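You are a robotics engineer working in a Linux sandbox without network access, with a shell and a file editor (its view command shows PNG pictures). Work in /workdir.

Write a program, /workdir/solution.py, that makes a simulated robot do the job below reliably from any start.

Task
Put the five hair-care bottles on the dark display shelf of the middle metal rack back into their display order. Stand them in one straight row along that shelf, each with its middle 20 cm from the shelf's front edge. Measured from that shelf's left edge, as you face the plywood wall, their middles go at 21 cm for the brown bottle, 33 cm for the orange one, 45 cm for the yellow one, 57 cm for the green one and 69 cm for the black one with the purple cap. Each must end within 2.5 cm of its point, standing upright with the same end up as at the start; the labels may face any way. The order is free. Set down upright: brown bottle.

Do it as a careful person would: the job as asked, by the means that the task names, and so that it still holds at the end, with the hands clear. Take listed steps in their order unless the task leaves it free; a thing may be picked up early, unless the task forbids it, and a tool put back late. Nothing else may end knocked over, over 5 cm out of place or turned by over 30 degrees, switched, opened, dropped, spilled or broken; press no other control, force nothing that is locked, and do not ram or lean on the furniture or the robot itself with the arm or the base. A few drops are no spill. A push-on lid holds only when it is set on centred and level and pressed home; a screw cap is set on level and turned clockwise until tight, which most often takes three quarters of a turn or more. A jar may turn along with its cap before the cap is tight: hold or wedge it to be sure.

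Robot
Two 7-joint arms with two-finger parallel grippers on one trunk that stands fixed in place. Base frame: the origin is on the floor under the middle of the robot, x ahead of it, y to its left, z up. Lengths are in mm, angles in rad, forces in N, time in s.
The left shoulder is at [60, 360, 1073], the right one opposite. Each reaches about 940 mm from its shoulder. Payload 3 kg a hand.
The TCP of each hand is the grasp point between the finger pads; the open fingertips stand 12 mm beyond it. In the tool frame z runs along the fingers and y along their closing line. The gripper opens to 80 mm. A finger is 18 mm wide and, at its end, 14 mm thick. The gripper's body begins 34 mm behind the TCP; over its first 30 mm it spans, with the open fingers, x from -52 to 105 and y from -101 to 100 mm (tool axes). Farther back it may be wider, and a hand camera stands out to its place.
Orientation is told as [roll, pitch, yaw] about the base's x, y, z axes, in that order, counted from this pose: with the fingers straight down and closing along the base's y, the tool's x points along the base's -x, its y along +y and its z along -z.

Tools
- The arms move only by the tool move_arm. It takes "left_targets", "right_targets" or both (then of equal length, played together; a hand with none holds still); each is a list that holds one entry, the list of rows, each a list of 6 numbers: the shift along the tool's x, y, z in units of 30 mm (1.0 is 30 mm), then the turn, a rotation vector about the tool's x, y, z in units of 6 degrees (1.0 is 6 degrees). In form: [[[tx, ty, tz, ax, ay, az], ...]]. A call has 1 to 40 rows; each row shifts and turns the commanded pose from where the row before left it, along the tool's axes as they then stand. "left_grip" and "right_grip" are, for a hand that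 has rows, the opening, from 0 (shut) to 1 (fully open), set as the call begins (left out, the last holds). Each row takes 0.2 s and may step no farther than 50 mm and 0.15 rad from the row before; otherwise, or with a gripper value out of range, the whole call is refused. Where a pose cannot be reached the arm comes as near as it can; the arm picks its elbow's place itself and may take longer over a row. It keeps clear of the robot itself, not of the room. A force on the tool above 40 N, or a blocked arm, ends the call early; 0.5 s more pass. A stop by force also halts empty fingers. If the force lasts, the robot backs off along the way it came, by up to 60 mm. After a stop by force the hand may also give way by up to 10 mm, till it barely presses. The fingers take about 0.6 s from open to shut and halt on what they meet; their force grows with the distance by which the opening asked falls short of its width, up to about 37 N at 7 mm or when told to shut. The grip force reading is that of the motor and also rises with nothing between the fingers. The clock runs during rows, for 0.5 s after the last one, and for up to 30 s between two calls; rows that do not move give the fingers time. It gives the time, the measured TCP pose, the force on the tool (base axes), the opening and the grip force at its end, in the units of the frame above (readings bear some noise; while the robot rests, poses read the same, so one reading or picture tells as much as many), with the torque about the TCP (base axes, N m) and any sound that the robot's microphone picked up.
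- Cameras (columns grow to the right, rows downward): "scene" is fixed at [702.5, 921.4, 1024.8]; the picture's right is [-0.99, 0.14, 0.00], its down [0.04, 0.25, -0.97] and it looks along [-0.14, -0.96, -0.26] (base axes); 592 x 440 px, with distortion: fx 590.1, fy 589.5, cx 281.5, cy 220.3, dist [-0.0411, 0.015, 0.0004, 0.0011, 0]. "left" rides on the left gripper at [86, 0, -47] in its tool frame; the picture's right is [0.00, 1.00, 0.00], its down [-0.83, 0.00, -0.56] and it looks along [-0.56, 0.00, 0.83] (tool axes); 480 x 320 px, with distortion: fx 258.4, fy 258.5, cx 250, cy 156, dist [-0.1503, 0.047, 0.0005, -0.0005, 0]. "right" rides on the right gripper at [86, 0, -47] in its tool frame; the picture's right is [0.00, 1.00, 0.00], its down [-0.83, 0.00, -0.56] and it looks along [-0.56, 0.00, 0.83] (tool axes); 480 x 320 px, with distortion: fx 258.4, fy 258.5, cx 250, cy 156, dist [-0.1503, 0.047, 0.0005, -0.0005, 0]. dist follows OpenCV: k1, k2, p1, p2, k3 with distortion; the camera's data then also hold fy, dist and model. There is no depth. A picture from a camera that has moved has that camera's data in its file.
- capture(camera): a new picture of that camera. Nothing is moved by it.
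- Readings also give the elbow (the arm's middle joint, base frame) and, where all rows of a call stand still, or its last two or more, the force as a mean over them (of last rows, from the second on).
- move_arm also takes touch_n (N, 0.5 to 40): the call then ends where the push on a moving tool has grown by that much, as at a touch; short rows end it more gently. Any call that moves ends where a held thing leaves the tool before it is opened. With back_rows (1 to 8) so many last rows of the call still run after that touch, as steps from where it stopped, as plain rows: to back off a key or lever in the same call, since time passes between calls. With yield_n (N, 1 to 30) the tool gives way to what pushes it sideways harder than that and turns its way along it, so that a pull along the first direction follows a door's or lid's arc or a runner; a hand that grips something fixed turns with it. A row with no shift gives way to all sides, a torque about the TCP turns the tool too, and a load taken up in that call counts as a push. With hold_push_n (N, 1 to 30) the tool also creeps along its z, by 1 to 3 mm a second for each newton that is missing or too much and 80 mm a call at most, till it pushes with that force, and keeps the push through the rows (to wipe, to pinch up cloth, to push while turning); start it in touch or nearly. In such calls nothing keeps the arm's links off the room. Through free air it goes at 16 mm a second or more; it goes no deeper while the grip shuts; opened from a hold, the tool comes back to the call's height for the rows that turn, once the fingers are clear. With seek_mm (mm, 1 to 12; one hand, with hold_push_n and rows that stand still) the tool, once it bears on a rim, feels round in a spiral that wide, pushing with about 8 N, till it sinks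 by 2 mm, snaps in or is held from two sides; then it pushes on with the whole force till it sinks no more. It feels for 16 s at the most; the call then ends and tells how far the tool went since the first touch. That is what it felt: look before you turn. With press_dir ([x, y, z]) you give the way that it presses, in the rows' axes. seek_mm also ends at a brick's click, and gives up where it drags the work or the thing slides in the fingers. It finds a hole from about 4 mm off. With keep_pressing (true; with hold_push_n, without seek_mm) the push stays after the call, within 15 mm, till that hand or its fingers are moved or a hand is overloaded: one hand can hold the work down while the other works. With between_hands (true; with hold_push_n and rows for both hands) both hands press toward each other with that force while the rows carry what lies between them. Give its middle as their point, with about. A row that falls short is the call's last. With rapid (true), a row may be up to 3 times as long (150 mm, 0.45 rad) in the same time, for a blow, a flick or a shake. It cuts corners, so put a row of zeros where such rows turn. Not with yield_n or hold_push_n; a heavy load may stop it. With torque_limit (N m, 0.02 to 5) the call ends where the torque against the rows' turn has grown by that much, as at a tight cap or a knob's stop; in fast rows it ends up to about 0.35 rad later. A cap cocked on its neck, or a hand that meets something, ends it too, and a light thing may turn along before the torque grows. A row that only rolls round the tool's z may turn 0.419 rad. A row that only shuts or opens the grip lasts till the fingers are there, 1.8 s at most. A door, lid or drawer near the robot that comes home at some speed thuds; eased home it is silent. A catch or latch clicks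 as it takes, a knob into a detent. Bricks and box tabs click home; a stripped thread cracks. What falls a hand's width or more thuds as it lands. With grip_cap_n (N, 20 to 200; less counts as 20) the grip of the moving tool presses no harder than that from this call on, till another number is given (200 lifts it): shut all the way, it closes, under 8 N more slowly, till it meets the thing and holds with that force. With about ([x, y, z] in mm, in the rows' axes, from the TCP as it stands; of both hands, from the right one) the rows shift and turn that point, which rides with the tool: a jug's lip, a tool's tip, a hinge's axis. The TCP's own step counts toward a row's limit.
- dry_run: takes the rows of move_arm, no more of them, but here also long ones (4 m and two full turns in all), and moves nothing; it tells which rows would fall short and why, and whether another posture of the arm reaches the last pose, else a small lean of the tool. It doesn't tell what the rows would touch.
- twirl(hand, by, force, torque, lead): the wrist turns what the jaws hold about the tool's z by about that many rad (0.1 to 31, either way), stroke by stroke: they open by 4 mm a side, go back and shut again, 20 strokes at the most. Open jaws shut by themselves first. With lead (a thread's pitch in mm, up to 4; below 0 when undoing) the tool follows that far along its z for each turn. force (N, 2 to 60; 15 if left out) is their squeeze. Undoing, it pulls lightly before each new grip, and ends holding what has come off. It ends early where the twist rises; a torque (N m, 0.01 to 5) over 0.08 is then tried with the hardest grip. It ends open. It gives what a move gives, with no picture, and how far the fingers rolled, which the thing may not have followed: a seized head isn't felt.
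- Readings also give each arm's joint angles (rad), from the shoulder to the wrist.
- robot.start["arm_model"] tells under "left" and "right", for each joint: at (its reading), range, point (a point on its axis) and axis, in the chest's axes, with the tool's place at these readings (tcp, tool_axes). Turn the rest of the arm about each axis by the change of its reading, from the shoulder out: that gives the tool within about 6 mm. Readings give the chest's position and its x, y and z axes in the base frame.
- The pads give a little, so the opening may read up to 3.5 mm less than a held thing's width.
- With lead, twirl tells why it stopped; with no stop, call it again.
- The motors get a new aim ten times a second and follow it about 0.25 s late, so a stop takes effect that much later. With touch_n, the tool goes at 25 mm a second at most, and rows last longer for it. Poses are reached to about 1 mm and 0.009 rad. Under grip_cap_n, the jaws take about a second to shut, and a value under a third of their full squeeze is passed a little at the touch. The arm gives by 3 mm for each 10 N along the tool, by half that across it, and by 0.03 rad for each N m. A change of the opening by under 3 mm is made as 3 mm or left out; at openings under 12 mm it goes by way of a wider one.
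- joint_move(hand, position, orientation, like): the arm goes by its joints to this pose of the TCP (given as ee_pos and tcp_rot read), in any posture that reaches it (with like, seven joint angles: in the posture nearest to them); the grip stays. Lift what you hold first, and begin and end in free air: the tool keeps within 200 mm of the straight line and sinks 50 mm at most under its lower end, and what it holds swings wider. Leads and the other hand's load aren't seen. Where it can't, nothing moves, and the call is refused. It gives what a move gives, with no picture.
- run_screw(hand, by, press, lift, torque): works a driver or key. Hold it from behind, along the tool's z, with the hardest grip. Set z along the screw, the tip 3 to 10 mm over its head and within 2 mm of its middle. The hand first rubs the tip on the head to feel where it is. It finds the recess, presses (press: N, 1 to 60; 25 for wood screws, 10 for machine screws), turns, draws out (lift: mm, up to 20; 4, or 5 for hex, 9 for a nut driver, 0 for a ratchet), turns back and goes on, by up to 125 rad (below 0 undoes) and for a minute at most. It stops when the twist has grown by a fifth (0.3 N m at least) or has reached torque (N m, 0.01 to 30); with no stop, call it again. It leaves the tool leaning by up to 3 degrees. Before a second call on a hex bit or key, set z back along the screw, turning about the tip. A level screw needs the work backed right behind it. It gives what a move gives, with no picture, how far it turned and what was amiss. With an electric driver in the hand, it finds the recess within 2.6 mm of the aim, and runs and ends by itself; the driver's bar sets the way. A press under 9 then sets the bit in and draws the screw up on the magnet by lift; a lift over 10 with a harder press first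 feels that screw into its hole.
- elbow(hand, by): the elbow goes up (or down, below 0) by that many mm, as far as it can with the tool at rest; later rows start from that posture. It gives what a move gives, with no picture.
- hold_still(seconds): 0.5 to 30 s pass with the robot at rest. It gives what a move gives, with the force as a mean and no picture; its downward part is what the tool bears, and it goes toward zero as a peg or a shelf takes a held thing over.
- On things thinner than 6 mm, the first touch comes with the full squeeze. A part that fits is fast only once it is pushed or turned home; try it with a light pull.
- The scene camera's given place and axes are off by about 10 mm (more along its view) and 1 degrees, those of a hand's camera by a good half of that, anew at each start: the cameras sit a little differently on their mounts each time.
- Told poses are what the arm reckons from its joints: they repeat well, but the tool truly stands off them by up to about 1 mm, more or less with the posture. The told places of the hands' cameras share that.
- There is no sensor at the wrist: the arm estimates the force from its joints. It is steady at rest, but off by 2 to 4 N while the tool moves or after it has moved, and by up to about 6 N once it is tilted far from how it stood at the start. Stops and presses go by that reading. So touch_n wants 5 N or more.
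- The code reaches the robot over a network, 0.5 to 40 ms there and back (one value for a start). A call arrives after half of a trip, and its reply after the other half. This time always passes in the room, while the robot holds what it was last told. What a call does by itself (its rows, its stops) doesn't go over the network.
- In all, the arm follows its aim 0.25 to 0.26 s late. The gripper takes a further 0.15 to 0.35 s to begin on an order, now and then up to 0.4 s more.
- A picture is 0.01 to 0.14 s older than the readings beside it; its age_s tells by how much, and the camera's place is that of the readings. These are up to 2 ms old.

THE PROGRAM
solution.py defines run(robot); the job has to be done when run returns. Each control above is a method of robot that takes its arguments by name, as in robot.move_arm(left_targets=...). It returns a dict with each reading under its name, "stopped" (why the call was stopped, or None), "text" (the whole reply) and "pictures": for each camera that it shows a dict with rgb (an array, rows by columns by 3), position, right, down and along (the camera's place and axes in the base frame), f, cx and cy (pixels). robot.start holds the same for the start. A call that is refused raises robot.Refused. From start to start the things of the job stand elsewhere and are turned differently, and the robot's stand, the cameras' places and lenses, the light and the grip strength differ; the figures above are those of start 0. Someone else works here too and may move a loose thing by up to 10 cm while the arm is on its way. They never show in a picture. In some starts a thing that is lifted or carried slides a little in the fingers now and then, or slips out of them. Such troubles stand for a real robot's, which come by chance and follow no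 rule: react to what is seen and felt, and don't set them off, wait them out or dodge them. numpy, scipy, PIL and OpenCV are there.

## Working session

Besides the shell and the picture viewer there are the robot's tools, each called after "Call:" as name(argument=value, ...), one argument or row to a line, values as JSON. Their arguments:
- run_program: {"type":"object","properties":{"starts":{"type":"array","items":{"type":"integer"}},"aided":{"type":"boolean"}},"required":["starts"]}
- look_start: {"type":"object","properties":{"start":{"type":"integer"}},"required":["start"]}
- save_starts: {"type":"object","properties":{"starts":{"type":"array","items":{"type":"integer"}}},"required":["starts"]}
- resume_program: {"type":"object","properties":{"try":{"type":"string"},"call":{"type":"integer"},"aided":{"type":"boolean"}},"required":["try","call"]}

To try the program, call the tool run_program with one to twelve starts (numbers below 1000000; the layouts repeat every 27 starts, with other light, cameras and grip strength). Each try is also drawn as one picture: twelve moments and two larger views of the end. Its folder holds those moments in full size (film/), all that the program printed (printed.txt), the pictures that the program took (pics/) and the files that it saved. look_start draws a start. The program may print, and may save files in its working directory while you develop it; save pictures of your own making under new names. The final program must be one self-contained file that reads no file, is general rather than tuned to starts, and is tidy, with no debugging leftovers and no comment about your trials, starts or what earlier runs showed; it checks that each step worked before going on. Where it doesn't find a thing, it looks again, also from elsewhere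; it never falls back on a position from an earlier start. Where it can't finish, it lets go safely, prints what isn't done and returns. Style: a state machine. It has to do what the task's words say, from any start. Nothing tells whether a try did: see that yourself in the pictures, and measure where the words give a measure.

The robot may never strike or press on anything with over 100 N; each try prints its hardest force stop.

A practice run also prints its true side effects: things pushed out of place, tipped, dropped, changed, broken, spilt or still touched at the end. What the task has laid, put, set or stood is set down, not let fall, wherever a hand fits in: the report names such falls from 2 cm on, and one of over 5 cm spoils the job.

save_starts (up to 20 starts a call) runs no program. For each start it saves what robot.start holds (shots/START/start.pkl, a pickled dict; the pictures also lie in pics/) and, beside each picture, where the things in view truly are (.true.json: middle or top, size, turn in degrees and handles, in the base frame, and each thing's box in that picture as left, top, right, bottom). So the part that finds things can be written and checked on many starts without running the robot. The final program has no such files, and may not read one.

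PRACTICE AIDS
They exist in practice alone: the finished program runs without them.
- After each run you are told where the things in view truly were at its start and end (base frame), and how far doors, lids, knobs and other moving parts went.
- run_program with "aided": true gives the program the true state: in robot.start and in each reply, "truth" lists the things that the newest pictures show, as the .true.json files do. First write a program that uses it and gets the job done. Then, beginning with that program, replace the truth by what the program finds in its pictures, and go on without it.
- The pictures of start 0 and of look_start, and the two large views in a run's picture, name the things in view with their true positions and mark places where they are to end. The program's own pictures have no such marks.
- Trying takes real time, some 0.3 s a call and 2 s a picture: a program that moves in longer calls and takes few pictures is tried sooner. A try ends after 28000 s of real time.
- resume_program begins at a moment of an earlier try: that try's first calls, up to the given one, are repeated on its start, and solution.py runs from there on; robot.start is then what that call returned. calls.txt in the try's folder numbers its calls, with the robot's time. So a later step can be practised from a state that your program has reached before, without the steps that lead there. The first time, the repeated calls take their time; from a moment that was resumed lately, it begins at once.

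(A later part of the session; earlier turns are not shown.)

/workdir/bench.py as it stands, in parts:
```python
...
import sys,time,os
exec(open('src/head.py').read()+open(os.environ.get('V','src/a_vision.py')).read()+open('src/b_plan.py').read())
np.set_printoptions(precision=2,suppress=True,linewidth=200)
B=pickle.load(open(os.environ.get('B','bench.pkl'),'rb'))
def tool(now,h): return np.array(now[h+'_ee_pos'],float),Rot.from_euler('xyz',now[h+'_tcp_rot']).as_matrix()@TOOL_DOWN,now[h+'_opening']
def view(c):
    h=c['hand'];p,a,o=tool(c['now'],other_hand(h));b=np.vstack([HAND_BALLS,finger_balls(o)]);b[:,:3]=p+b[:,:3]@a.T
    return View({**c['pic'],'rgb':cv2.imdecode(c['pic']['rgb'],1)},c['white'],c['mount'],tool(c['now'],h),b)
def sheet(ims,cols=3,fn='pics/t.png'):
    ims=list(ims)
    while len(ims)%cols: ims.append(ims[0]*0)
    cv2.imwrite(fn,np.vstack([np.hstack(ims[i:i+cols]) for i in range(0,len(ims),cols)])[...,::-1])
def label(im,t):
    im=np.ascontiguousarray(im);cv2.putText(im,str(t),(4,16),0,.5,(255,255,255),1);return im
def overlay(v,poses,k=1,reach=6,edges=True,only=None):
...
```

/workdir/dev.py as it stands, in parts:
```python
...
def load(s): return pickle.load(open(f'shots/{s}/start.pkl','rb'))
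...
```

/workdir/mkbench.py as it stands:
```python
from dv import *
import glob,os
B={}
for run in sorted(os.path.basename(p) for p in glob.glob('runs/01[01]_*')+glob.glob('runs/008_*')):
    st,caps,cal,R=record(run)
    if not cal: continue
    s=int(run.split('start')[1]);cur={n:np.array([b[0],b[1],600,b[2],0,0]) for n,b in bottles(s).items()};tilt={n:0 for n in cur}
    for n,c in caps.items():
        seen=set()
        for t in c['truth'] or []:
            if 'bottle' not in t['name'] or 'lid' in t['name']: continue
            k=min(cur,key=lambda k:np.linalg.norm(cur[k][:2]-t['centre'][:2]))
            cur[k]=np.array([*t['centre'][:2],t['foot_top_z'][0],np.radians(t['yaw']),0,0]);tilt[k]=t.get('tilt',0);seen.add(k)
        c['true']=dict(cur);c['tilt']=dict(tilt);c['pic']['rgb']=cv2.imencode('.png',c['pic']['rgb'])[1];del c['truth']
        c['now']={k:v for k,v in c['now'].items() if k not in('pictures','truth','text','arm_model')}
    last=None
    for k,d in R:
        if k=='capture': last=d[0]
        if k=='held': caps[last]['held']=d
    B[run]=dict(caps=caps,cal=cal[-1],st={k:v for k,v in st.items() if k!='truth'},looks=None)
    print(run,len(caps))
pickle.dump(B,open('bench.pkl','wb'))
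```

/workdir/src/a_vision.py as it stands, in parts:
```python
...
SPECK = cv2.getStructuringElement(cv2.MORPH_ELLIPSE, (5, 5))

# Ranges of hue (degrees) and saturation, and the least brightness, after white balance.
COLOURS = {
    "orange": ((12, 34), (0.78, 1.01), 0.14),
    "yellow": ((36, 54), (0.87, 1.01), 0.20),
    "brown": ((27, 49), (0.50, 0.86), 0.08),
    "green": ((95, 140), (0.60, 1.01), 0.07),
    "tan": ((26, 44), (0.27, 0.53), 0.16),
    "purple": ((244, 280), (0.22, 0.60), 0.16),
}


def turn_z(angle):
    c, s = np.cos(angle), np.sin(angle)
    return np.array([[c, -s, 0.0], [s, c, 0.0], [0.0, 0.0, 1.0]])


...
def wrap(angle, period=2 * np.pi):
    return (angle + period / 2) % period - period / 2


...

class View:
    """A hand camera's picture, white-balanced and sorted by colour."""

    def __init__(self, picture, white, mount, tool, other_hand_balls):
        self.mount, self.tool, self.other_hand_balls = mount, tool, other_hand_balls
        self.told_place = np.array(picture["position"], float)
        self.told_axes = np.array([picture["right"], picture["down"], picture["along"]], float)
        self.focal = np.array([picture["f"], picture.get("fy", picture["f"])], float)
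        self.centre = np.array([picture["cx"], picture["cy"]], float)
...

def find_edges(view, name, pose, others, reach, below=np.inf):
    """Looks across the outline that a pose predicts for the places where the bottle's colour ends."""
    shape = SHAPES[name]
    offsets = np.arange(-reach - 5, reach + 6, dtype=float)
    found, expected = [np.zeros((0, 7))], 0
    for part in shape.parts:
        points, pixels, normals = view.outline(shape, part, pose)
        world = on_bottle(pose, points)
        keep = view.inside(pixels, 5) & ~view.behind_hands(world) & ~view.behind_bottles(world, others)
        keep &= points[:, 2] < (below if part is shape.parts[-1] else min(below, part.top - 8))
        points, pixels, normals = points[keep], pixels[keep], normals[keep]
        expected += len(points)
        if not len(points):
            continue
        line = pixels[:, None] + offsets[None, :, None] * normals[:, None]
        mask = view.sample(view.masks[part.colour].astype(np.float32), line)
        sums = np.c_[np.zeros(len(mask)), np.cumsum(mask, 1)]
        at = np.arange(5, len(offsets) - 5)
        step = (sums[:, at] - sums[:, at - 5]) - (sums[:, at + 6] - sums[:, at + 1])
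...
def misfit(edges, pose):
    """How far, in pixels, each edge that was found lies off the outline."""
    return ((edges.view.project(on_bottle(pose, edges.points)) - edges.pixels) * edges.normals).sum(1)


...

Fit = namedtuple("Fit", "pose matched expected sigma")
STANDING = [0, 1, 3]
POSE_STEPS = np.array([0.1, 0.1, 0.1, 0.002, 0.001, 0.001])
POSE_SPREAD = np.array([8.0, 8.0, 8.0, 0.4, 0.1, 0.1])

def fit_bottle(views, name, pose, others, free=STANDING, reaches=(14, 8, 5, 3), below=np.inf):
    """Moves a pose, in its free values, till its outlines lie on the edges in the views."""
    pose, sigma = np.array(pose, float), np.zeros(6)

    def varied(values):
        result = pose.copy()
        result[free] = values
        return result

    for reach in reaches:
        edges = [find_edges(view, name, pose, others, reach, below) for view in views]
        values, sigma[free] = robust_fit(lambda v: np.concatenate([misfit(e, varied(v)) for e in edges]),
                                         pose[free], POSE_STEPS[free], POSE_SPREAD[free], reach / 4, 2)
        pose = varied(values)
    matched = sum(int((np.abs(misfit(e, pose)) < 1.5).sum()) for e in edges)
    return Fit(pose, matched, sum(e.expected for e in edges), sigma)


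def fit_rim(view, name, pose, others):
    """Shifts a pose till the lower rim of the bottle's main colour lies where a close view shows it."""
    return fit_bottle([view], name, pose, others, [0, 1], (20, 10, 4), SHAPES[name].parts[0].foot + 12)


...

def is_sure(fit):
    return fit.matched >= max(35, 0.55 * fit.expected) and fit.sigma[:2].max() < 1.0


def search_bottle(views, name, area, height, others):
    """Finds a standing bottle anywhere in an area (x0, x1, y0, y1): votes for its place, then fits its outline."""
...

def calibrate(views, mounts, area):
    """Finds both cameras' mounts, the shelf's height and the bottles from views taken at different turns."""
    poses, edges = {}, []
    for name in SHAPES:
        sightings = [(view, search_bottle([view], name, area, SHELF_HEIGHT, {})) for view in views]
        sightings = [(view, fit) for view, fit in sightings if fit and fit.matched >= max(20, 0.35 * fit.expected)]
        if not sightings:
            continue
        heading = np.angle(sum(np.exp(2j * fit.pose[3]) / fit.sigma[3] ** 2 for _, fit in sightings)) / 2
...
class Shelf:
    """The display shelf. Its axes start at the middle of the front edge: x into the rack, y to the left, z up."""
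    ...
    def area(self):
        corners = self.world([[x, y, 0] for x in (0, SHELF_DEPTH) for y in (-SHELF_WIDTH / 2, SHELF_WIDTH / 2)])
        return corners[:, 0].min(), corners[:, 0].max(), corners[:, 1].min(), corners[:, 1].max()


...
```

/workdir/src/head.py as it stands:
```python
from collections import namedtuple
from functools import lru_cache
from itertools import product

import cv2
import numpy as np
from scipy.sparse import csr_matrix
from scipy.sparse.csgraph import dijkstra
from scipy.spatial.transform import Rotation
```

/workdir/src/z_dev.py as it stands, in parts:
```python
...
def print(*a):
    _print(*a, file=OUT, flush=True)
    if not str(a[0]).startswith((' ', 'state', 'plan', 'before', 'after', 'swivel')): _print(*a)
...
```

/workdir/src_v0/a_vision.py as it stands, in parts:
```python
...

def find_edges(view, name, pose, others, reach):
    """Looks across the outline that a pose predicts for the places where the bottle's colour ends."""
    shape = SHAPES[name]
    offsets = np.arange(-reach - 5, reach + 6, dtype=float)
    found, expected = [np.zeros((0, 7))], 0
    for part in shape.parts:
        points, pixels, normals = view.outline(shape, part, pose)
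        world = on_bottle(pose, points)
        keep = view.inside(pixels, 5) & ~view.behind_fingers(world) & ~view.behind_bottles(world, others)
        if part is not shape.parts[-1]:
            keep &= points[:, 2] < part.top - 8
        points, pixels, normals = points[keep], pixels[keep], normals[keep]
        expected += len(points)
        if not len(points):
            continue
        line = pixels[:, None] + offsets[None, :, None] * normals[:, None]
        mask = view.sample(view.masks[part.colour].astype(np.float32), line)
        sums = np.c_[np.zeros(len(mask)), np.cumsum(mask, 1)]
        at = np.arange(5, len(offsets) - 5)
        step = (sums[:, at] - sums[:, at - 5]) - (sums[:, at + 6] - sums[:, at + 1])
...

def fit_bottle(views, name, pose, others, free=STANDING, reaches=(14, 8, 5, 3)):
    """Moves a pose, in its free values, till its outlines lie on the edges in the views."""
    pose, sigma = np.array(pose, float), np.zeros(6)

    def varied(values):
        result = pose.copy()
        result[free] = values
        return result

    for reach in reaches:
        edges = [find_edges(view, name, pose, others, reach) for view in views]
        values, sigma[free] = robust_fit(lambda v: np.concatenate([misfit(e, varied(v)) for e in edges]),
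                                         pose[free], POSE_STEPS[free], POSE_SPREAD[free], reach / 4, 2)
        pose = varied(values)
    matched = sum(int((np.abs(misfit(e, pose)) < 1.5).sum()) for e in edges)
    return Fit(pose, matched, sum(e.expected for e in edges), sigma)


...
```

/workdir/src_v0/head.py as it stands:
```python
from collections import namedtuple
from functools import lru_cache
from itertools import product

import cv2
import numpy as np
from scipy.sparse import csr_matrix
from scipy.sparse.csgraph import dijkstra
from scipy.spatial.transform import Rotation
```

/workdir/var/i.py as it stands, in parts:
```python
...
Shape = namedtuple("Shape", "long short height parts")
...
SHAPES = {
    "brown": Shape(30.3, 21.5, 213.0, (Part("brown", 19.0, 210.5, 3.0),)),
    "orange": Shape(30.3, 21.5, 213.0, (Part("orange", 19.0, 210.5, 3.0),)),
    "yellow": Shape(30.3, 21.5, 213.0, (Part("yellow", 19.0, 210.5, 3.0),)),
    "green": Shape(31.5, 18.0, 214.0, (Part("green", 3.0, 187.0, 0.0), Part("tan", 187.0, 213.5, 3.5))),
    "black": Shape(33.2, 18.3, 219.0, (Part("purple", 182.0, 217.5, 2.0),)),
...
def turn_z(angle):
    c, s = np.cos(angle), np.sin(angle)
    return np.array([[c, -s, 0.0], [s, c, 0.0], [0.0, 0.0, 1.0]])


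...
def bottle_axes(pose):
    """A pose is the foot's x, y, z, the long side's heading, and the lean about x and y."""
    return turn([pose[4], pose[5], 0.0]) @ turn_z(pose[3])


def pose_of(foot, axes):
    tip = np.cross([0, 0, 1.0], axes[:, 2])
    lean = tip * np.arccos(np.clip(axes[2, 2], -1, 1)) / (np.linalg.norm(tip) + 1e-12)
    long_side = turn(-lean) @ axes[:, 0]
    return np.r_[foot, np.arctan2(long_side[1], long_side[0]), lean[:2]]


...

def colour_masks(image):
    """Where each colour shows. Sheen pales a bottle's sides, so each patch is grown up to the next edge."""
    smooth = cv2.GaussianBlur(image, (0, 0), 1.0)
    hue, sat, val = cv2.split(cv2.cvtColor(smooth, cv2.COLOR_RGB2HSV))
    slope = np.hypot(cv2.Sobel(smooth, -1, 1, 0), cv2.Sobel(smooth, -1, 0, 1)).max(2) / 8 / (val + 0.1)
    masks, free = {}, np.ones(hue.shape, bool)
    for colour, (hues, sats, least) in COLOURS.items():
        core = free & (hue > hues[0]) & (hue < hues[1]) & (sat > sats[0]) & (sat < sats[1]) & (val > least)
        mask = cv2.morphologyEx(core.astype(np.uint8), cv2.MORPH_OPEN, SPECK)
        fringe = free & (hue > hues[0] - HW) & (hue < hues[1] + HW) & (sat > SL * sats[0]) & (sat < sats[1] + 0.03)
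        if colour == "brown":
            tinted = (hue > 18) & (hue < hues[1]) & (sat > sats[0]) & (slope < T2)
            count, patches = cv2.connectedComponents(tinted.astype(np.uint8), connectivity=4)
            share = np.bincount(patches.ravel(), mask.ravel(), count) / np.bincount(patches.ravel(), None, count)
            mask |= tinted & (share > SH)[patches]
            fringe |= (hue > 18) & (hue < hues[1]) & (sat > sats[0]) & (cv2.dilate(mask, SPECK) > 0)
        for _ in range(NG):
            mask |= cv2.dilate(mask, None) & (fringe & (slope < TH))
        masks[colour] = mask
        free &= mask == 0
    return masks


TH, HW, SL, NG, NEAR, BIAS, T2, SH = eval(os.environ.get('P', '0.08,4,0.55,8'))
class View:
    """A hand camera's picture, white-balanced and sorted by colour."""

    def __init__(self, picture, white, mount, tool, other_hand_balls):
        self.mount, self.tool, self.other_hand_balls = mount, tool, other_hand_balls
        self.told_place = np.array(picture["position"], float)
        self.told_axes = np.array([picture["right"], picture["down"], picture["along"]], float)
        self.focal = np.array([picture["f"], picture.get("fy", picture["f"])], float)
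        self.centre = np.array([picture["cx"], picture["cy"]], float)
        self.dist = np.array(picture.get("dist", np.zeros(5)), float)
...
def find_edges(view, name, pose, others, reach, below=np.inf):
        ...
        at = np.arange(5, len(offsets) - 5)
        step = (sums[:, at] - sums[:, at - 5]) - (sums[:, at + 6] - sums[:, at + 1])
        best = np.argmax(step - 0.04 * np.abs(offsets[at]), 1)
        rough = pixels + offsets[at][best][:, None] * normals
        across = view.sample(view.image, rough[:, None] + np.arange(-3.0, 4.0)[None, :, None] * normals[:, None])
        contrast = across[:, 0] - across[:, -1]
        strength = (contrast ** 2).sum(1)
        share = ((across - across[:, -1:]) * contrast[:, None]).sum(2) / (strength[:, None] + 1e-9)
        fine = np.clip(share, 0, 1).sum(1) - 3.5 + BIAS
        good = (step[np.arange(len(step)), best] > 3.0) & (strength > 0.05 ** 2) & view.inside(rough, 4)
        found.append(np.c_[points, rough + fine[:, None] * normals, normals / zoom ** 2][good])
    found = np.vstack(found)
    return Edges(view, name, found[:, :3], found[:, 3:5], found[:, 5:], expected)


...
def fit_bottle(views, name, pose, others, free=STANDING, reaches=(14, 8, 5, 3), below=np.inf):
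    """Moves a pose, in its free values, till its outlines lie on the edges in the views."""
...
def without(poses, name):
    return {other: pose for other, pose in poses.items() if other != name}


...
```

```bash
cd /workdir; python - <<'E'
s=open('var/i.py').read()
s=s.replace("TH, HW, SL, NG, NEAR, BIAS, T2, SH = eval(os.environ.get('P', '0.08,4,0.55,8'))\n","")
s=s.replace("hues[0] - HW","hues[0] - 4").replace("hues[1] + HW","hues[1] + 4").replace("SL * sats","0.55 * sats").replace("< T2","< 0.04").replace("> SH)","> 0.15)").replace("range(NG)","range(10)").replace("< TH)","< 0.11)").replace("3.5 + BIAS","3.25").replace("NEAR /","180 /")
s=s.replace('Shape(30.3, 21.5,','Shape(30.3, 21.6,')
open('src/a_vision.py','w').write(s)
E
cat > heldb.py <<'E'
from bench import *
def sequences():
    for run,b in B.items():
        if run.startswith('008'): continue
        caps=b['caps'];ns=list(caps);seq=None
        import re
        L=open(f'runs/{run}/out.txt').read().split('\n');n=0;refs=[]
        for l in L:
            m=re.match(r'\s+#(\d+)',l)
            if m: n=int(m.group(1))
            if l.startswith('plan ('):
                m=re.match(r"plan \('(\w+)', '(\w+)', array\(\[([^]]*)\]\), (\w+)",l);plan=(m.group(1),m.group(2),m.group(4)=='True',float(m.group(3).split(',')[4]))
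            if l.startswith('  ref'): refs.append((n+1,plan))
        for (r,plan),(r2,_) in zip(refs,refs[1:]+[(9999,0)]):
            yield run,plan,r,[n for n in ns if r<n<r2 and 'held' in caps[n]]
def start_pose(c,hand,across):
    p,a,o=tool(c['now'],hand);return np.r_[p[:2],600,c['now'][hand+'_tcp_rot'][2]+across*np.pi/2,0,0]
if __name__=='__main__':
    rows=[]
    for run,(hand,name,across,pitch),r,ns in sequences():
        caps=B[run]['caps'];c=caps[r];p,a,o=tool(c['now'],hand);pose=start_pose(c,hand,across)
        free=eval(sys.argv[1]);reaches=eval(sys.argv[2])
        f=fit_bottle([view(c)],name,pose,without(c['true'],name),free,reaches)
        hold=(f.pose[:3]-p)@a,a.T@bottle_axes(f.pose);z0=p[2];out=[]
        for n in ns:
            c=caps[n];p,a,o=tool(c['now'],hand);q=pose_of(p+a@hold[0],a@hold[1])
            g=fit_bottle([view(c)],name,q,without(c['true'],name),free,reaches)
            d=(g.pose[:3]-q[:3])@turn_z(q[3]);slide=p[2]-z0-(c['true'][name][2]-600)
            rows.append((run,name,across,pitch,n,slide,c['tilt'][name],*d,g.matched/max(f.matched,1),*g.sigma[:3]))
    pickle.dump(rows,open(sys.argv[3],'wb'))
    for name in SHAPES:
        a=np.array([r[5:] for r in rows if r[1]==name and r[5]<3 and r[6]<1.5])
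        print(name,len(a),'|d| p50',np.percentile(np.abs(a[:,2:5]),50,0),'p98',np.percentile(np.abs(a[:,2:5]),98,0),'max',np.abs(a[:,2:5]).max(0),'minratio',a[:,5].min().round(2),'sig',np.median(a[:,6:],0))
    for r in rows:
        if r[5]>=3 or r[6]>=1.5: print(r[0][4:],r[1][:3],int(r[2]),r[4],'slide %.0f tilt %.0f'%r[5:7],np.array(r[7:11]).round(1))
E
(python heldb.py [0,1,2,4,5] "(16,10,5,3)" h1.pkl > /tmp/a.txt & python heldb.py [0,1,4,5] "(16,10,5,3)" h2.pkl > /tmp/b.txt; wait); cat /tmp/a.txt /tmp/b.txt
```

```text
brown 197 |d| p50 [0.53 0.34 1.47] p98 [2.92 1.48 7.92] max [4.34 2.01 8.93] minratio 0.78 sig [0.67 0.31 2.56]
orange 234 |d| p50 [0.43 0.47 1.25] p98 [3.53 2.05 8.03] max [7.14 2.45 9.67] minratio 0.22 sig [0.62 0.5  2.55]
yellow 147 |d| p50 [0.48 0.29 0.82] p98 [2.91 1.03 7.86] max [3.59 1.3  9.39] minratio 0.82 sig [0.64 0.35 2.64]
green 191 |d| p50 [0.25 0.25 0.35] p98 [0.87 1.26 1.46] max [1.06 1.47 1.84] minratio 0.83 sig [0.36 0.24 0.46]
black 172 |d| p50 [2.29 1.01 0.33] p98 [9.66 3.93 1.19] max [13.75  5.15  1.5 ] minratio 0.94 sig [5.74 2.95 0.88]
start0 gre 0 250 slide 17 tilt 5 [  0.5 -13.9 -15.6   0.9]
start4 ora 0 37 slide 18 tilt 3 [ -0.7   8.4 -14.9   1. ]
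start4 bla 0 135 slide 16 tilt 2 [ -3.7  -8.8 -16.7   1.2]
start4 yel 0 196 slide 18 tilt 3 [ -2.8   5.9 -10.6   0.9]
start4 yel 0 208 slide 0 tilt 2 [0.5 0.1 0.1 1. ]
start4 yel 0 211 slide -0 tilt 2 [ 0.1  0.2 -0.4  1. ]
start4 yel 0 213 slide 0 tilt 2 [ 1.2  0.5 -2.8  1. ]
start4 yel 0 215 slide 0 tilt 2 [ 2.4  0.3 -6.8  0.8]
start4 yel 0 217 slide 0 tilt 2 [ 2.3  0.6 -7.5  1. ]
start4 yel 0 220 slide -0 tilt 2 [ 2.5  0.6 -7.   1. ]
start4 yel 0 222 slide -0 tilt 2 [ 1.9  0.3 -6.3  1. ]
start4 yel 0 224 slide -0 tilt 2 [ 1.7 -0.1 -5.6  0.9]
start4 yel 0 226 slide -0 tilt 2 [ 1.9 -0.1 -6.2  0.9]
start12 yel 0 79 slide 17 tilt 2 [-3.8  3.7 -9.9  1. ]
start12 gre 1 229 slide 16 tilt 1 [  4.7   3.4 -14.6   1. ]
start14 bla 0 229 slide 17 tilt 2 [ -0.3  -5.2 -17.2   1.2]
start14 bla 0 231 slide 17 tilt 2 [  2.1  -2.6 -17.    1.2]
start14 bla 0 233 slide 17 tilt 2 [  1.5  -2.7 -17.2   1.2]
start14 bla 0 253 slide 16 tilt 3 [  9.4 -13.5 -14.2   0.6]
start19 yel 0 233 slide 17 tilt 1 [ -5.3  -1.5 -12.    0.9]
start20 yel 0 167 slide 20 tilt 1 [ -0.2  -0.9 -30.4   0.9]
brown 197 |d| p50 [0.32 0.38 0.  ] p98 [1.55 1.22 0.  ] max [1.9  1.43 0.  ] minratio 0.77 sig [0.31 0.24 0.  ]
orange 234 |d| p50 [0.38 0.45 0.  ] p98 [2.08 2.01 0.  ] max [6.98 2.38 0.  ] minratio 0.22 sig [0.29 0.28 0.  ]
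yellow 147 |d| p50 [0.31 0.26 0.  ] p98 [1.3  1.16 0.  ] max [2.15 1.35 0.  ] minratio 0.93 sig [0.29 0.24 0.  ]
green 191 |d| p50 [0.24 0.25 0.  ] p98 [1.89 1.18 0.  ] max [2.55 1.56 0.  ] minratio 0.81 sig [0.46 0.26 0.  ]
black 172 |d| p50 [1.93 0.95 0.  ] p98 [6.31 4.49 0.  ] max [9.26 5.06 0.  ] minratio 0.75 sig [4.09 2.96 0.  ]
start0 gre 0 250 slide 17 tilt 5 [  1.3 -12.8   0.    0.7]
start4 ora 0 37 slide 18 tilt 3 [-4.3  8.4  0.   1. ]
start4 bla 0 135 slide 16 tilt 2 [ 76.4 -13.3   0.    0.8]
start4 yel 0 196 slide 18 tilt 3 [-6.   5.8  0.   0.9]
start4 yel 0 208 slide 0 tilt 2 [0.5 0.  0.  1. ]
start4 yel 0 211 slide -0 tilt 2 [-0.   0.2  0.   1. ]
start4 yel 0 213 slide 0 tilt 2 [0.3 0.8 0.  1. ]
start4 yel 0 215 slide 0 tilt 2 [0.2 0.6 0.  1. ]
start4 yel 0 217 slide 0 tilt 2 [0.1 0.9 0.  1. ]
start4 yel 0 220 slide -0 tilt 2 [0.3 0.9 0.  1. ]
start4 yel 0 222 slide -0 tilt 2 [0.1 0.4 0.  1. ]
start4 yel 0 224 slide -0 tilt 2 [-0.1 -0.   0.   1. ]
start4 yel 0 226 slide -0 tilt 2 [0.2 0.1 0.  1. ]
start12 yel 0 79 slide 17 tilt 2 [-6.9  3.7  0.   1. ]
start12 gre 1 229 slide 16 tilt 1 [4.6 4.8 0.  0.6]
start14 bla 0 229 slide 17 tilt 2 [ 77.8 -10.9   0.    0.9]
start14 bla 0 231 slide 17 tilt 2 [79.4 -8.4  0.   0.8]
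start14 bla 0 233 slide 17 tilt 2 [79.1 -8.5  0.   0.8]
start14 bla 0 253 slide 16 tilt 3 [ 56.  -21.5   0.    0.9]
start19 yel 0 233 slide 17 tilt 1 [-7.7 -1.2  0.   0.9]
start20 yel 0 167 slide 20 tilt 1 [-7.7 -0.7  0.   0.9]
```

```bash
cd /workdir; python - <<'E'
s=open('src/a_vision.py').read()
s=s.replace('''    matched = sum(int((np.abs(misfit(e, pose)) < 1.5).sum()) for e in edges)
    return Fit(pose, matched, sum(e.expected for e in edges), sigma)''','''    left, before = (np.concatenate([misfit(e, p) for e in edges]) for p in (pose, start))
    matched = np.abs(left) < 1.5
    drift = np.sort(np.r_[np.zeros(4), np.abs(before - left)[matched]])[-4]
    return Fit(pose, int(matched.sum()), sum(e.expected for e in edges), sigma, drift)''')
s=s.replace("    pose, sigma = np.array(pose, float), np.zeros(6)\n","    start = pose = np.array(pose, float)\n    sigma = np.zeros(6)\n").replace('"pose matched expected sigma"','"pose matched expected sigma drift"')
open('src/a_vision.py','w').write(s)
s=open('heldb.py').read()
s=s.replace("*g.sigma[:3]))","*g.sigma[:3],g.drift))").replace("np.median(a[:,6:],0))","np.median(a[:,6:9],0),'drift',np.percentile(a[:,9],[50,90,98,100]))").replace("if r[5]>=3 or r[6]>=1.5: print","if r[5]>=3 or r[6]>=2.5 or r[-1]>2.2 or r[10]<.7: print").replace("np.array(r[7:11]).round(1))","np.array(r[7:11]).round(1),'drift %.1f'%r[-1])")
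open('heldb.py','w').write(s)
E
(python heldb.py [0,1,2,4,5] "(16,10,5,3)" h1.pkl > /tmp/a.txt & python heldb.py [0,1,2,4,5] "(20,12,6,3)" h2.pkl > /tmp/b.txt; wait); cat /tmp/a.txt /tmp/b.txt | sed -E "s/\|d\|.*minratio/minratio/"
```

```text
brown 197 minratio 0.78 sig [0.67 0.31 2.56] drift [0.79 2.02 2.57 3.47]
orange 234 minratio 0.22 sig [0.62 0.5  2.55] drift [0.84 2.21 2.87 3.25]
yellow 147 minratio 0.82 sig [0.64 0.35 2.64] drift [0.66 1.55 2.11 2.82]
green 191 minratio 0.83 sig [0.36 0.24 0.46] drift [0.65 1.29 1.71 1.95]
black 172 minratio 0.94 sig [5.74 2.95 0.88] drift [0.46 0.8  0.98 1.09]
start0 ora 0 132 slide -0 tilt 0 [ 0.6  0.  -2.3  0.7] drift 0.3
start0 ora 0 156 slide 0 tilt 0 [-0.7  1.3  0.1  0.5] drift 1.6
start0 ora 0 159 slide 0 tilt 0 [-0.2  1.1  0.   0.4] drift 1.6
start0 ora 0 161 slide -0 tilt 1 [-2.8  1.6  0.2  0.5] drift 1.8
start0 ora 0 165 slide 1 tilt 0 [ 4.   1.5 -6.8  1. ] drift 3.2
start0 bro 0 205 slide 0 tilt 1 [ 3.2  1.2 -7.   1. ] drift 2.3
start0 gre 0 250 slide 17 tilt 5 [  0.5 -13.9 -15.6   0.9] drift 20.3
start1 yel 0 92 slide 0 tilt 0 [ 2.9  0.9 -8.1  1. ] drift 2.4
start1 yel 0 94 slide 0 tilt 1 [ 3.6  1.3 -9.4  1. ] drift 2.8
start2 ora 0 210 slide 0 tilt 1 [ 3.1  0.8 -6.1  1. ] drift 2.4
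start2 bro 0 270 slide 0 tilt 0 [ 2.2 -0.3 -1.1  0.8] drift 2.2
start4 ora 0 37 slide 18 tilt 3 [ -0.7   8.4 -14.9   1. ] drift 9.0
start4 bla 0 135 slide 16 tilt 2 [ -3.7  -8.8 -16.7   1.2] drift 17.5
start4 yel 0 196 slide 18 tilt 3 [ -2.8   5.9 -10.6   0.9] drift 8.7
start12 yel 0 79 slide 17 tilt 2 [-3.8  3.7 -9.9  1. ] drift 8.0
start12 bro 0 179 slide -0 tilt 1 [ 1.7 -1.3 -5.1  1. ] drift 2.3
start12 bro 0 182 slide 0 tilt 0 [ 1.8 -1.5 -6.5  0.9] drift 2.5
start12 bro 0 184 slide -0 tilt 0 [ 1.2 -1.7 -5.6  0.9] drift 2.6
start12 bro 0 186 slide -0 tilt 1 [ 1.2 -1.5 -4.8  1. ] drift 2.2
start12 bro 0 188 slide 0 tilt 1 [ 1.3 -1.3 -4.8  1. ] drift 2.2
start12 gre 1 229 slide 16 tilt 1 [  4.7   3.4 -14.6   1. ] drift 21.3
start14 bro 0 155 slide 0 tilt 1 [ 2.9  1.1 -7.4  1. ] drift 2.4
start14 bro 0 160 slide 0 tilt 1 [ 2.6  0.9 -5.8  1. ] drift 2.4
start14 bro 0 162 slide 0 tilt 0 [ 2.8  0.9 -7.7  0.9] drift 2.6
start14 bro 0 164 slide 0 tilt 1 [ 2.7  1.1 -7.9  0.9] drift 2.7
start14 bro 0 166 slide 1 tilt 1 [ 2.9  0.9 -8.9  0.9] drift 2.4
start14 bla 0 229 slide 17 tilt 2 [ -0.3  -5.2 -17.2   1.2] drift 17.5
start14 bla 0 231 slide 17 tilt 2 [  2.1  -2.6 -17.    1.2] drift 17.6
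start14 bla 0 233 slide 17 tilt 2 [  1.5  -2.7 -17.2   1.2] drift 17.6
start14 bla 0 253 slide 16 tilt 3 [  9.4 -13.5 -14.2   0.6] drift 8.1
start19 yel 0 233 slide 17 tilt 1 [ -5.3  -1.5 -12.    0.9] drift 9.6
start20 yel 0 167 slide 20 tilt 1 [ -0.2  -0.9 -30.4   0.9] drift 10.6
start8 ora 0 64 slide 0 tilt 0 [-7.1 -0.8  0.4  0.5] drift 0.6
start8 ora 0 66 slide 0 tilt 1 [ 0.2 -1.   0.   0.4] drift 1.0
start8 ora 0 68 slide 0 tilt 0 [-0.8  1.2  0.   0.2] drift 0.4
start8 bro 1 120 slide -0 tilt 0 [ 1.  -1.8 -2.5  0.8] drift 3.1
start8 bro 1 127 slide -0 tilt 0 [ 1.3 -2.  -4.4  0.8] drift 3.5
start9 ora 0 242 slide -0 tilt 0 [ 0.1  1.1 -0.   1. ] drift 2.3
start9 ora 0 244 slide 0 tilt 0 [1.2 1.3 0.4 0.9] drift 2.3
start9 ora 0 246 slide 0 tilt 0 [0.6 1.4 0.3 0.9] drift 2.3
start9 ora 0 248 slide 0 tilt 0 [1.1 2.  0.1 0.9] drift 2.9
start9 ora 0 251 slide 0 tilt 0 [ 1.2  1.8 -0.5  0.9] drift 2.7
start9 ora 0 253 slide 0 tilt 0 [ 0.8  2.1 -0.9  0.9] drift 2.7
start9 ora 0 255 slide -0 tilt 0 [1.1 2.5 0.6 0.9] drift 3.2
start9 ora 0 257 slide 1 tilt 0 [1.  2.3 0.3 0.9] drift 2.9
start9 ora 0 260 slide -0 tilt 0 [1.2 2.1 0.5 0.9] drift 2.9
start9 ora 0 262 slide 0 tilt 0 [0.6 1.9 0.8 1. ] drift 2.6
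start9 ora 0 264 slide 0 tilt 0 [0.6 1.9 0.4 1. ] drift 2.7
start9 ora 0 269 slide 1 tilt 0 [0.  1.9 0.5 1. ] drift 2.6
start9 ora 0 271 slide 0 tilt 0 [-0.6  1.8 -0.8  0.9] drift 2.4
start9 ora 0 273 slide 0 tilt 1 [-0.3  1.6  0.1  0.9] drift 2.2
start9 ora 0 278 slide 0 tilt 0 [-0.2  1.7  0.2  0.9] drift 2.3
start9 ora 0 282 slide 0 tilt 0 [0.2 1.7 0.4 0.9] drift 2.3
start9 ora 0 284 slide 0 tilt 0 [-0.2  1.8  0.   0.9] drift 2.4
start9 ora 0 287 slide 1 tilt 0 [-0.1  1.7 -0.2  0.9] drift 2.2
start9 ora 0 291 slide -0 tilt 0 [0.3 1.9 0.1 0.9] drift 2.6
start9 ora 0 293 slide 0 tilt 0 [-0.5  1.6  0.3  0.9] drift 2.4
start9 ora 0 296 slide 1 tilt 0 [0.  1.6 0.2 1. ] drift 2.3
start9 ora 0 300 slide 0 tilt 0 [-0.1  2.2 -0.1  1. ] drift 3.0
brown 197 minratio 0.76 sig [0.67 0.31 2.56] drift [0.8  2.04 2.53 3.24]
orange 234 minratio 0.22 sig [0.62 0.49 2.55] drift [ 0.84  2.22  2.91 23.22]
yellow 147 minratio 0.82 sig [0.65 0.34 2.65] drift [0.66 1.59 2.15 2.79]
green 191 minratio 0.83 sig [0.36 0.24 0.46] drift [0.64 1.28 1.71 1.9 ]
black 172 minratio 0.94 sig [5.74 2.94 0.87] drift [0.45 0.82 0.98 1.09]
start0 ora 0 132 slide -0 tilt 0 [  5.8   1.6 -10.4   0.6] drift 23.2
start0 ora 0 156 slide 0 tilt 0 [-1.1  1.3  0.2  0.5] drift 1.6
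start0 ora 0 159 slide 0 tilt 0 [-0.6  1.1  0.   0.4] drift 1.6
start0 ora 0 161 slide -0 tilt 1 [-4.3  1.9  0.3  0.5] drift 1.8
start0 ora 0 165 slide 1 tilt 0 [ 3.7  1.5 -5.8  1. ] drift 3.2
start0 bro 0 209 slide 0 tilt 1 [ 4.   1.  -9.6  1. ] drift 2.3
start0 gre 0 250 slide 17 tilt 5 [  0.5 -14.  -15.7   1. ] drift 20.3
start1 yel 0 92 slide 0 tilt 0 [ 2.8  0.9 -7.7  1. ] drift 2.3
start1 yel 0 94 slide 0 tilt 1 [ 3.1  1.4 -7.6  1. ] drift 2.8
start2 ora 0 206 slide 0 tilt 1 [ 3.5  0.4 -7.7  1. ] drift 2.2
start2 ora 0 210 slide 0 tilt 1 [ 3.   0.8 -5.7  1. ] drift 2.5
start2 bro 0 270 slide 0 tilt 0 [ 2.5 -0.3 -2.1  0.8] drift 2.2
start4 ora 0 37 slide 18 tilt 3 [ -0.6   8.4 -15.5   1. ] drift 9.0
start4 bla 0 135 slide 16 tilt 2 [ -3.7  -8.9 -16.8   1.2] drift 17.5
start4 yel 0 196 slide 18 tilt 3 [ -2.9   5.9 -10.1   0.9] drift 8.7
start12 yel 0 79 slide 17 tilt 2 [-4.1  3.7 -9.7  1. ] drift 8.2
start12 bro 0 179 slide -0 tilt 1 [ 1.7 -1.2 -4.9  1. ] drift 2.2
start12 bro 0 182 slide 0 tilt 0 [ 1.6 -1.4 -6.   1. ] drift 2.4
start12 bro 0 184 slide -0 tilt 0 [ 1.1 -1.7 -5.   1. ] drift 2.5
start12 gre 1 229 slide 16 tilt 1 [  4.7   3.4 -14.6   1. ] drift 21.3
start14 bro 0 155 slide 0 tilt 1 [ 3.   1.1 -7.7  1. ] drift 2.4
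start14 bro 0 160 slide 0 tilt 1 [ 2.6  0.9 -6.2  1. ] drift 2.4
start14 bro 0 162 slide 0 tilt 0 [ 2.5  0.7 -6.7  0.9] drift 2.5
start14 bro 0 164 slide 0 tilt 1 [ 2.8  1.1 -8.3  0.9] drift 2.7
start14 bro 0 166 slide 1 tilt 1 [ 2.8  0.8 -8.7  0.9] drift 2.4
start14 yel 0 204 slide 0 tilt 0 [-1.6 -1.2  2.2  1. ] drift 2.2
start14 bla 0 229 slide 17 tilt 2 [  0.4  -5.3 -17.1   1.2] drift 17.6
start14 bla 0 231 slide 17 tilt 2 [  2.6  -2.8 -17.    1.2] drift 17.6
start14 bla 0 233 slide 17 tilt 2 [  1.8  -2.7 -17.1   1.2] drift 17.6
start14 bla 0 253 slide 16 tilt 3 [  9.7 -13.6 -14.1   0.6] drift 8.1
start19 yel 0 233 slide 17 tilt 1 [ -5.3  -1.5 -11.9   0.9] drift 9.6
start20 yel 0 167 slide 20 tilt 1 [ -0.5  -0.8 -29.5   0.9] drift 10.6
start8 ora 0 64 slide 0 tilt 0 [-7.3 -0.8  0.4  0.6] drift 0.6
start8 ora 0 66 slide 0 tilt 1 [-0.1 -1.   0.   0.4] drift 1.0
start8 ora 0 68 slide 0 tilt 0 [-0.9  1.3  0.   0.2] drift 0.4
start8 bro 1 120 slide -0 tilt 0 [ 1.  -1.9 -2.6  0.8] drift 3.0
start8 bro 1 127 slide -0 tilt 0 [ 1.3 -1.9 -4.4  0.8] drift 3.2
start9 ora 0 242 slide -0 tilt 0 [ 0.1  1.1 -0.   1. ] drift 2.3
start9 ora 0 244 slide 0 tilt 0 [1.2 1.3 0.3 0.9] drift 2.3
start9 ora 0 246 slide 0 tilt 0 [0.8 1.4 0.3 0.9] drift 2.3
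start9 ora 0 248 slide 0 tilt 0 [1.1 2.  0.1 0.9] drift 2.8
start9 ora 0 251 slide 0 tilt 0 [ 1.4  1.8 -0.5  0.9] drift 2.7
start9 ora 0 253 slide 0 tilt 0 [ 0.8  2.1 -0.9  0.9] drift 2.7
start9 ora 0 255 slide -0 tilt 0 [1.4 2.4 0.6 0.9] drift 3.3
start9 ora 0 257 slide 1 tilt 0 [0.9 2.3 0.5 0.9] drift 3.0
start9 ora 0 260 slide -0 tilt 0 [1.2 2.1 0.8 1. ] drift 2.9
start9 ora 0 262 slide 0 tilt 0 [0.6 1.9 0.9 1. ] drift 2.7
start9 ora 0 264 slide 0 tilt 0 [0.7 1.9 0.4 0.9] drift 2.7
start9 ora 0 269 slide 1 tilt 0 [0.  1.9 0.4 1. ] drift 2.6
start9 ora 0 271 slide 0 tilt 0 [-0.4  1.7 -0.6  1. ] drift 2.3
start9 ora 0 273 slide 0 tilt 1 [-0.3  1.6  0.1  0.9] drift 2.2
start9 ora 0 278 slide 0 tilt 0 [-0.1  1.7  0.2  0.8] drift 2.3
start9 ora 0 282 slide 0 tilt 0 [0.3 1.7 0.4 0.9] drift 2.2
start9 ora 0 284 slide 0 tilt 0 [-0.2  1.8  0.   0.9] drift 2.4
start9 ora 0 287 slide 1 tilt 0 [-0.   1.7 -0.2  0.9] drift 2.2
start9 ora 0 291 slide -0 tilt 0 [0.3 1.9 0.1 0.9] drift 2.6
start9 ora 0 293 slide 0 tilt 0 [-0.5  1.6  0.3  0.9] drift 2.5
start9 ora 0 296 slide 1 tilt 0 [0.  1.6 0.1 1. ] drift 2.3
start9 ora 0 298 slide 0 tilt 0 [0.  1.5 0.  0.9] drift 2.2
start9 ora 0 300 slide 0 tilt 0 [-0.1  2.2 -0.1  1. ] drift 3.0
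```

```bash
cd /workdir; cat > show.py <<'E'
from bench import *
ims=[]
for a in sys.argv[1:]:
    s,n,*only=a.split(':');run=[r for r in B if r.endswith('start'+s)][-1] if '_' not in s else s;c=B[run]['caps'][int(n)];v=view(c)
    col=np.zeros((320,480,3),np.uint8)
    for k,cc in dict(orange=(255,100,0),yellow=(255,255,0),brown=(120,80,30),green=(0,200,0),tan=(220,190,160),purple=(150,80,255)).items(): col[v.masks[k]>0]=cc
    h,sa,va=cv2.split(cv2.cvtColor(cv2.GaussianBlur(v.image,(0,0),0.8),cv2.COLOR_RGB2HSV))
    print(a,'centre hsv',[(round(float(h[y,250])),round(float(sa[y,250]),2),round(float(va[y,250]),2)) for y in (120,200,280)],cv2.imdecode(c['pic']['rgb'],1)[200,250],c['white'])
    ims+=[label(overlay(v,c['true'],only=only[0] if only else None),a),col[::-1,::-1]]
sheet(ims,4)
E
python show.py 0:132:orange 0:159:orange 8:68:orange 8:64:orange
```

```text
0:132:orange centre hsv [(26, 0.98, 0.54), (26, 1.0, 0.55), (26, 1.0, 0.56)] [132  61   0] [0.94 1.   1.06]
0:159:orange centre hsv [(39, 0.62, 0.34), (26, 1.0, 0.51), (26, 0.99, 0.64)] [121  56   1] [0.94 1.   1.06]
8:68:orange centre hsv [(41, 0.66, 0.29), (36, 0.66, 0.25), (25, 1.0, 0.5)] [58 45 22] [0.94 1.   1.08]
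8:64:orange centre hsv [(24, 0.94, 0.26), (25, 0.98, 0.41), (26, 0.98, 0.58)] [99 43  1] [0.94 1.   1.08]
```

View /workdir/pics/t.png

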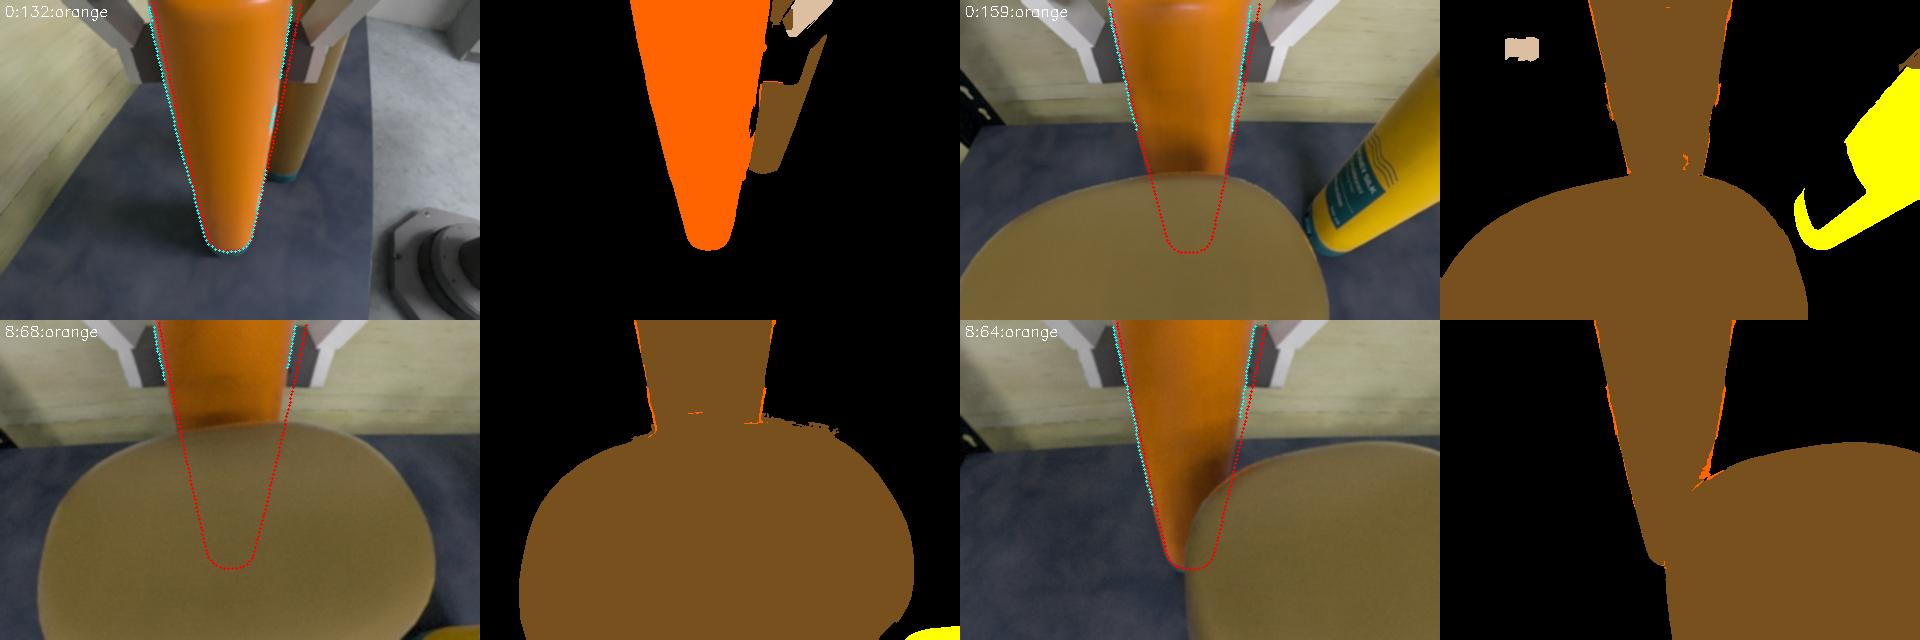

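```bash
cd /workdir; python - <<'E'
s=open('src/a_vision.py').read()
a=s.index('def colour_masks');b=s.index('class View:')
s=s[:a]+'''def colour_masks(image):
    """Where each colour shows. Sheen pales a bottle's sides, so each patch is grown up to the next edge."""
    smooth = cv2.GaussianBlur(image, (0, 0), 1.0)
    hue, sat, val = cv2.split(cv2.cvtColor(smooth, cv2.COLOR_RGB2HSV))
    slope = np.hypot(cv2.Sobel(smooth, -1, 1, 0), cv2.Sobel(smooth, -1, 0, 1)).max(2) / 8 / (val + 0.1)

    def within(hues, sats):
        return (hue > hues[0]) & (hue < hues[1]) & (sat > sats[0]) & (sat < sats[1])

    masks, free = {}, np.ones(hue.shape, bool)
    for colour, (hues, sats, least) in COLOURS.items():
        mask = cv2.morphologyEx((free & within(hues, sats) & (val > least)).astype(np.uint8), cv2.MORPH_OPEN, SPECK)
        fringe = free & within((hues[0] - 4, hues[1] + 4), (0.55 * sats[0], sats[1] + 0.03))
        if colour == "brown":
            tinted = within(*TINTED_BROWN)
            mask |= patches_with(mask, tinted & (slope < 0.04))
            fringe |= tinted & (cv2.dilate(mask, SPECK) > 0)
        fringe &= slope < 0.11
        for _ in range(10):
            mask |= cv2.dilate(mask, None) & fringe
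        masks[colour] = mask
        free &= mask == 0
    return masks


def patches_with(mask, region):
    """The connected patches of a region that a mask fills in good part."""
    count, patches = cv2.connectedComponents(region.astype(np.uint8), connectivity=4)
    filled = np.bincount(patches.ravel(), mask.ravel(), count) > 0.15 * np.bincount(patches.ravel(), None, count)
    return region & filled[patches]


'''+s[b:]
a=s.index('# Ranges of hue');b=s.index('def turn_z')
s=s[:a]+'''# Ranges of hue (degrees) and saturation, and the least brightness, after white balance.
COLOURS = {
    "orange": ((12, 34), (0.78, 1.01), 0.14),
    "yellow": ((36, 54), (0.87, 1.01), 0.20),
    "brown": ((27, 49), (0.50, 0.86), 0.08),
    "green": ((95, 140), (0.60, 1.01), 0.07),
    "tan": ((26, 44), (0.27, 0.53), 0.16),
    "purple": ((244, 280), (0.22, 0.60), 0.16),
}
# Brown in the light that a bright neighbour throws on it.
TINTED_BROWN = (22, 49), (0.50, 0.94)


'''+s[b:]
a=s.index('def fit_rim');b=s.index('def is_sure')
s=s[:a]+s[b:]
s=s.replace("def find_edges(view, name, pose, others, reach, below=np.inf):","def find_edges(view, name, pose, others, reach):")
s=s.replace("        keep &= points[:, 2] < (below if part is shape.parts[-1] else min(below, part.top - 8))\n","        if part is not shape.parts[-1]:\n            keep &= points[:, 2] < part.top - 8\n")
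s=s.replace("reaches=(14, 8, 5, 3), below=np.inf):","reaches=(14, 8, 5, 3)):").replace("others, reach, below) for view","others, reach) for view")
s=s.replace("STANDING = [0, 1, 3]\n","SHIFTED, STANDING, HANGING = [0, 1], [0, 1, 3], [0, 1, 2, 4, 5]\n")
s=s.replace('''def calibrate(''','''def find_again(views, name, pose, others, area):
    """Fits a standing bottle where it was; another turn or place wins only if it explains clearly more edges."""
    fit = fit_bottle(views, name, pose, others, SHIFTED)
    if fit.matched < max(60, 0.8 * fit.expected):
        for rival in (fit_bottle(views, name, pose, others), search_bottle(views, name, area, pose[2], others)):
            if rival and is_sure(rival) and rival.matched > 1.25 * fit.matched + 10:
                fit = rival
    return fit


def calibrate(''')
open('src/a_vision.py','w').write(s)
s=open('mkbench.py').read()
s=s.replace("    last=None\n","    last=None;looks=[];order=[]\n").replace("if k=='capture': last=d[0]","if k=='capture': last=d[0];order.append(last)\n        if k=='look': looks.append((order[-d[0]:],d[1],d[2]))").replace("looks=None","looks=looks").replace("+glob.glob('runs/008_*')","")
open('mkbench.py','w').write(s)
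E
python mkbench.py >/dev/null
cat > trackb.py <<'E'
from bench import *
part=int(sys.argv[1]);rng=np.random.default_rng(part);rows=[];sim=[];t0=time.time();tt=0;nn=0
for run,b in list(B.items())[part::2]:
    S=Shelf(b['cal'][1],np.arctan2(b['cal'][2][1,0],b['cal'][2][0,0]));looks=b['looks'][:75] if run.endswith('19') else b['looks']
    for i,(ns,held,poses) in enumerate(looks):
        if held and i%2: continue
        V=[view(b['caps'][n]) for n in ns];c=b['caps'][ns[-1]];T={k:p.copy() for k,p in c['true'].items()}
        for name in without(T,held):
            p=T[name].copy();p[:2]+=rng.normal(0,1,2);p[3]+=rng.normal(0,.04);p[2]=S.origin[2];t=time.time()
            f=find_again(V,name,p,without(T,name),S.area());tt+=time.time()-t;nn+=1
            rows.append((run,ns,name,bool(held),f.matched,f.expected,is_sure(f),np.linalg.norm(f.pose[:2]-T[name][:2]),abs(wrap(f.pose[3]-T[name][3],np.pi)),f.sigma[:2].max()))
            if rng.random()<.3:
                d=rng.choice([12,25,50,100]);a=rng.uniform(0,7);q=p.copy();q[:2]+=d*np.array([np.cos(a),np.sin(a)]);q[3]+=rng.choice([0,1])*rng.uniform(-1,1)
                g=find_again(V,name,q,without(T,name),S.area())
                sim.append((run,ns,name,bool(held),g.matched,g.expected,is_sure(g),np.linalg.norm(g.pose[:2]-T[name][:2]),abs(wrap(g.pose[3]-T[name][3],np.pi)),g.sigma[:2].max(),d,is_sure(f)))
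print(time.time()-t0,tt/nn)
pickle.dump((rows,sim),open(f'tb{part}.pkl','wb'))
E
cat > trackr.py <<'E'
import pickle,numpy as np
np.set_printoptions(precision=2,suppress=True,linewidth=200)
rows=[];sim=[]
for p in (0,1): a,b=pickle.load(open(f'tb{p}.pkl','rb'));rows+=a;sim+=b
for held in(False,True):
    R=[r for r in rows if r[3]==held];S=[r for r in R if r[6]]
    print('held',held,len(R),'sure',len(S),'err',np.percentile([r[7] for r in S],[50,90,99,100]),'precise',np.percentile([r[7] for r in S if r[9]<.4],[50,90,99,100]))
    for r in R:
        if (r[6] and (r[7]>6+5*r[9] or r[8]>.3)) or (r[5]>=50 and r[4]<.3*r[5]): print('  ',r[0][4:],r[1],r[2],r[4],r[5],r[6],np.array(r[7:]))
    for d in(12,25,50,100):
        M=[r for r in sim if r[3]==held and r[10]==d and r[11]]
        print('  move',d,len(M),'found',sum(r[6] and r[7]<8 for r in M),'yaw ok',sum(r[6] and r[7]<8 and r[8]<.3 for r in M),'wrong',sum(r[6] and r[7]>=8 for r in M),'missing',sum((not r[6]) and r[5]>=50 and r[4]<.3*r[5] for r in M),'unnoticed',sum((not r[6]) and not(r[5]>=50 and r[4]<.3*r[5]) for r in M))
E
(python trackb.py 0 & python trackb.py 1; wait); python trackr.py
```

```text
211.24876379966736 0.083939514734792
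211.6260826587677 0.08749585919829488
held False 1315 sure 919 err [1.23 2.15 3.38 3.94] precise [1.09 1.96 2.73 3.13]
  move 12 73 found 71 yaw ok 67 wrong 0 missing 0 unnoticed 2
  move 25 67 found 63 yaw ok 58 wrong 0 missing 0 unnoticed 4
  move 50 50 found 44 yaw ok 44 wrong 0 missing 1 unnoticed 5
  move 100 69 found 69 yaw ok 69 wrong 0 missing 0 unnoticed 0
held True 2056 sure 567 err [1.26 2.34 4.11 5.93] precise [1.12 2.01 2.81 3.93]
   start9 [174] green 44 72 True [3.36 0.32 0.51]
   start9 [180] green 65 97 True [4.76 0.37 0.47]
  move 12 42 found 40 yaw ok 33 wrong 1 missing 0 unnoticed 1
  move 25 46 found 35 yaw ok 30 wrong 3 missing 2 unnoticed 6
  move 50 45 found 35 yaw ok 35 wrong 0 missing 5 unnoticed 5
  move 100 39 found 32 yaw ok 30 wrong 1 missing 3 unnoticed 3
```

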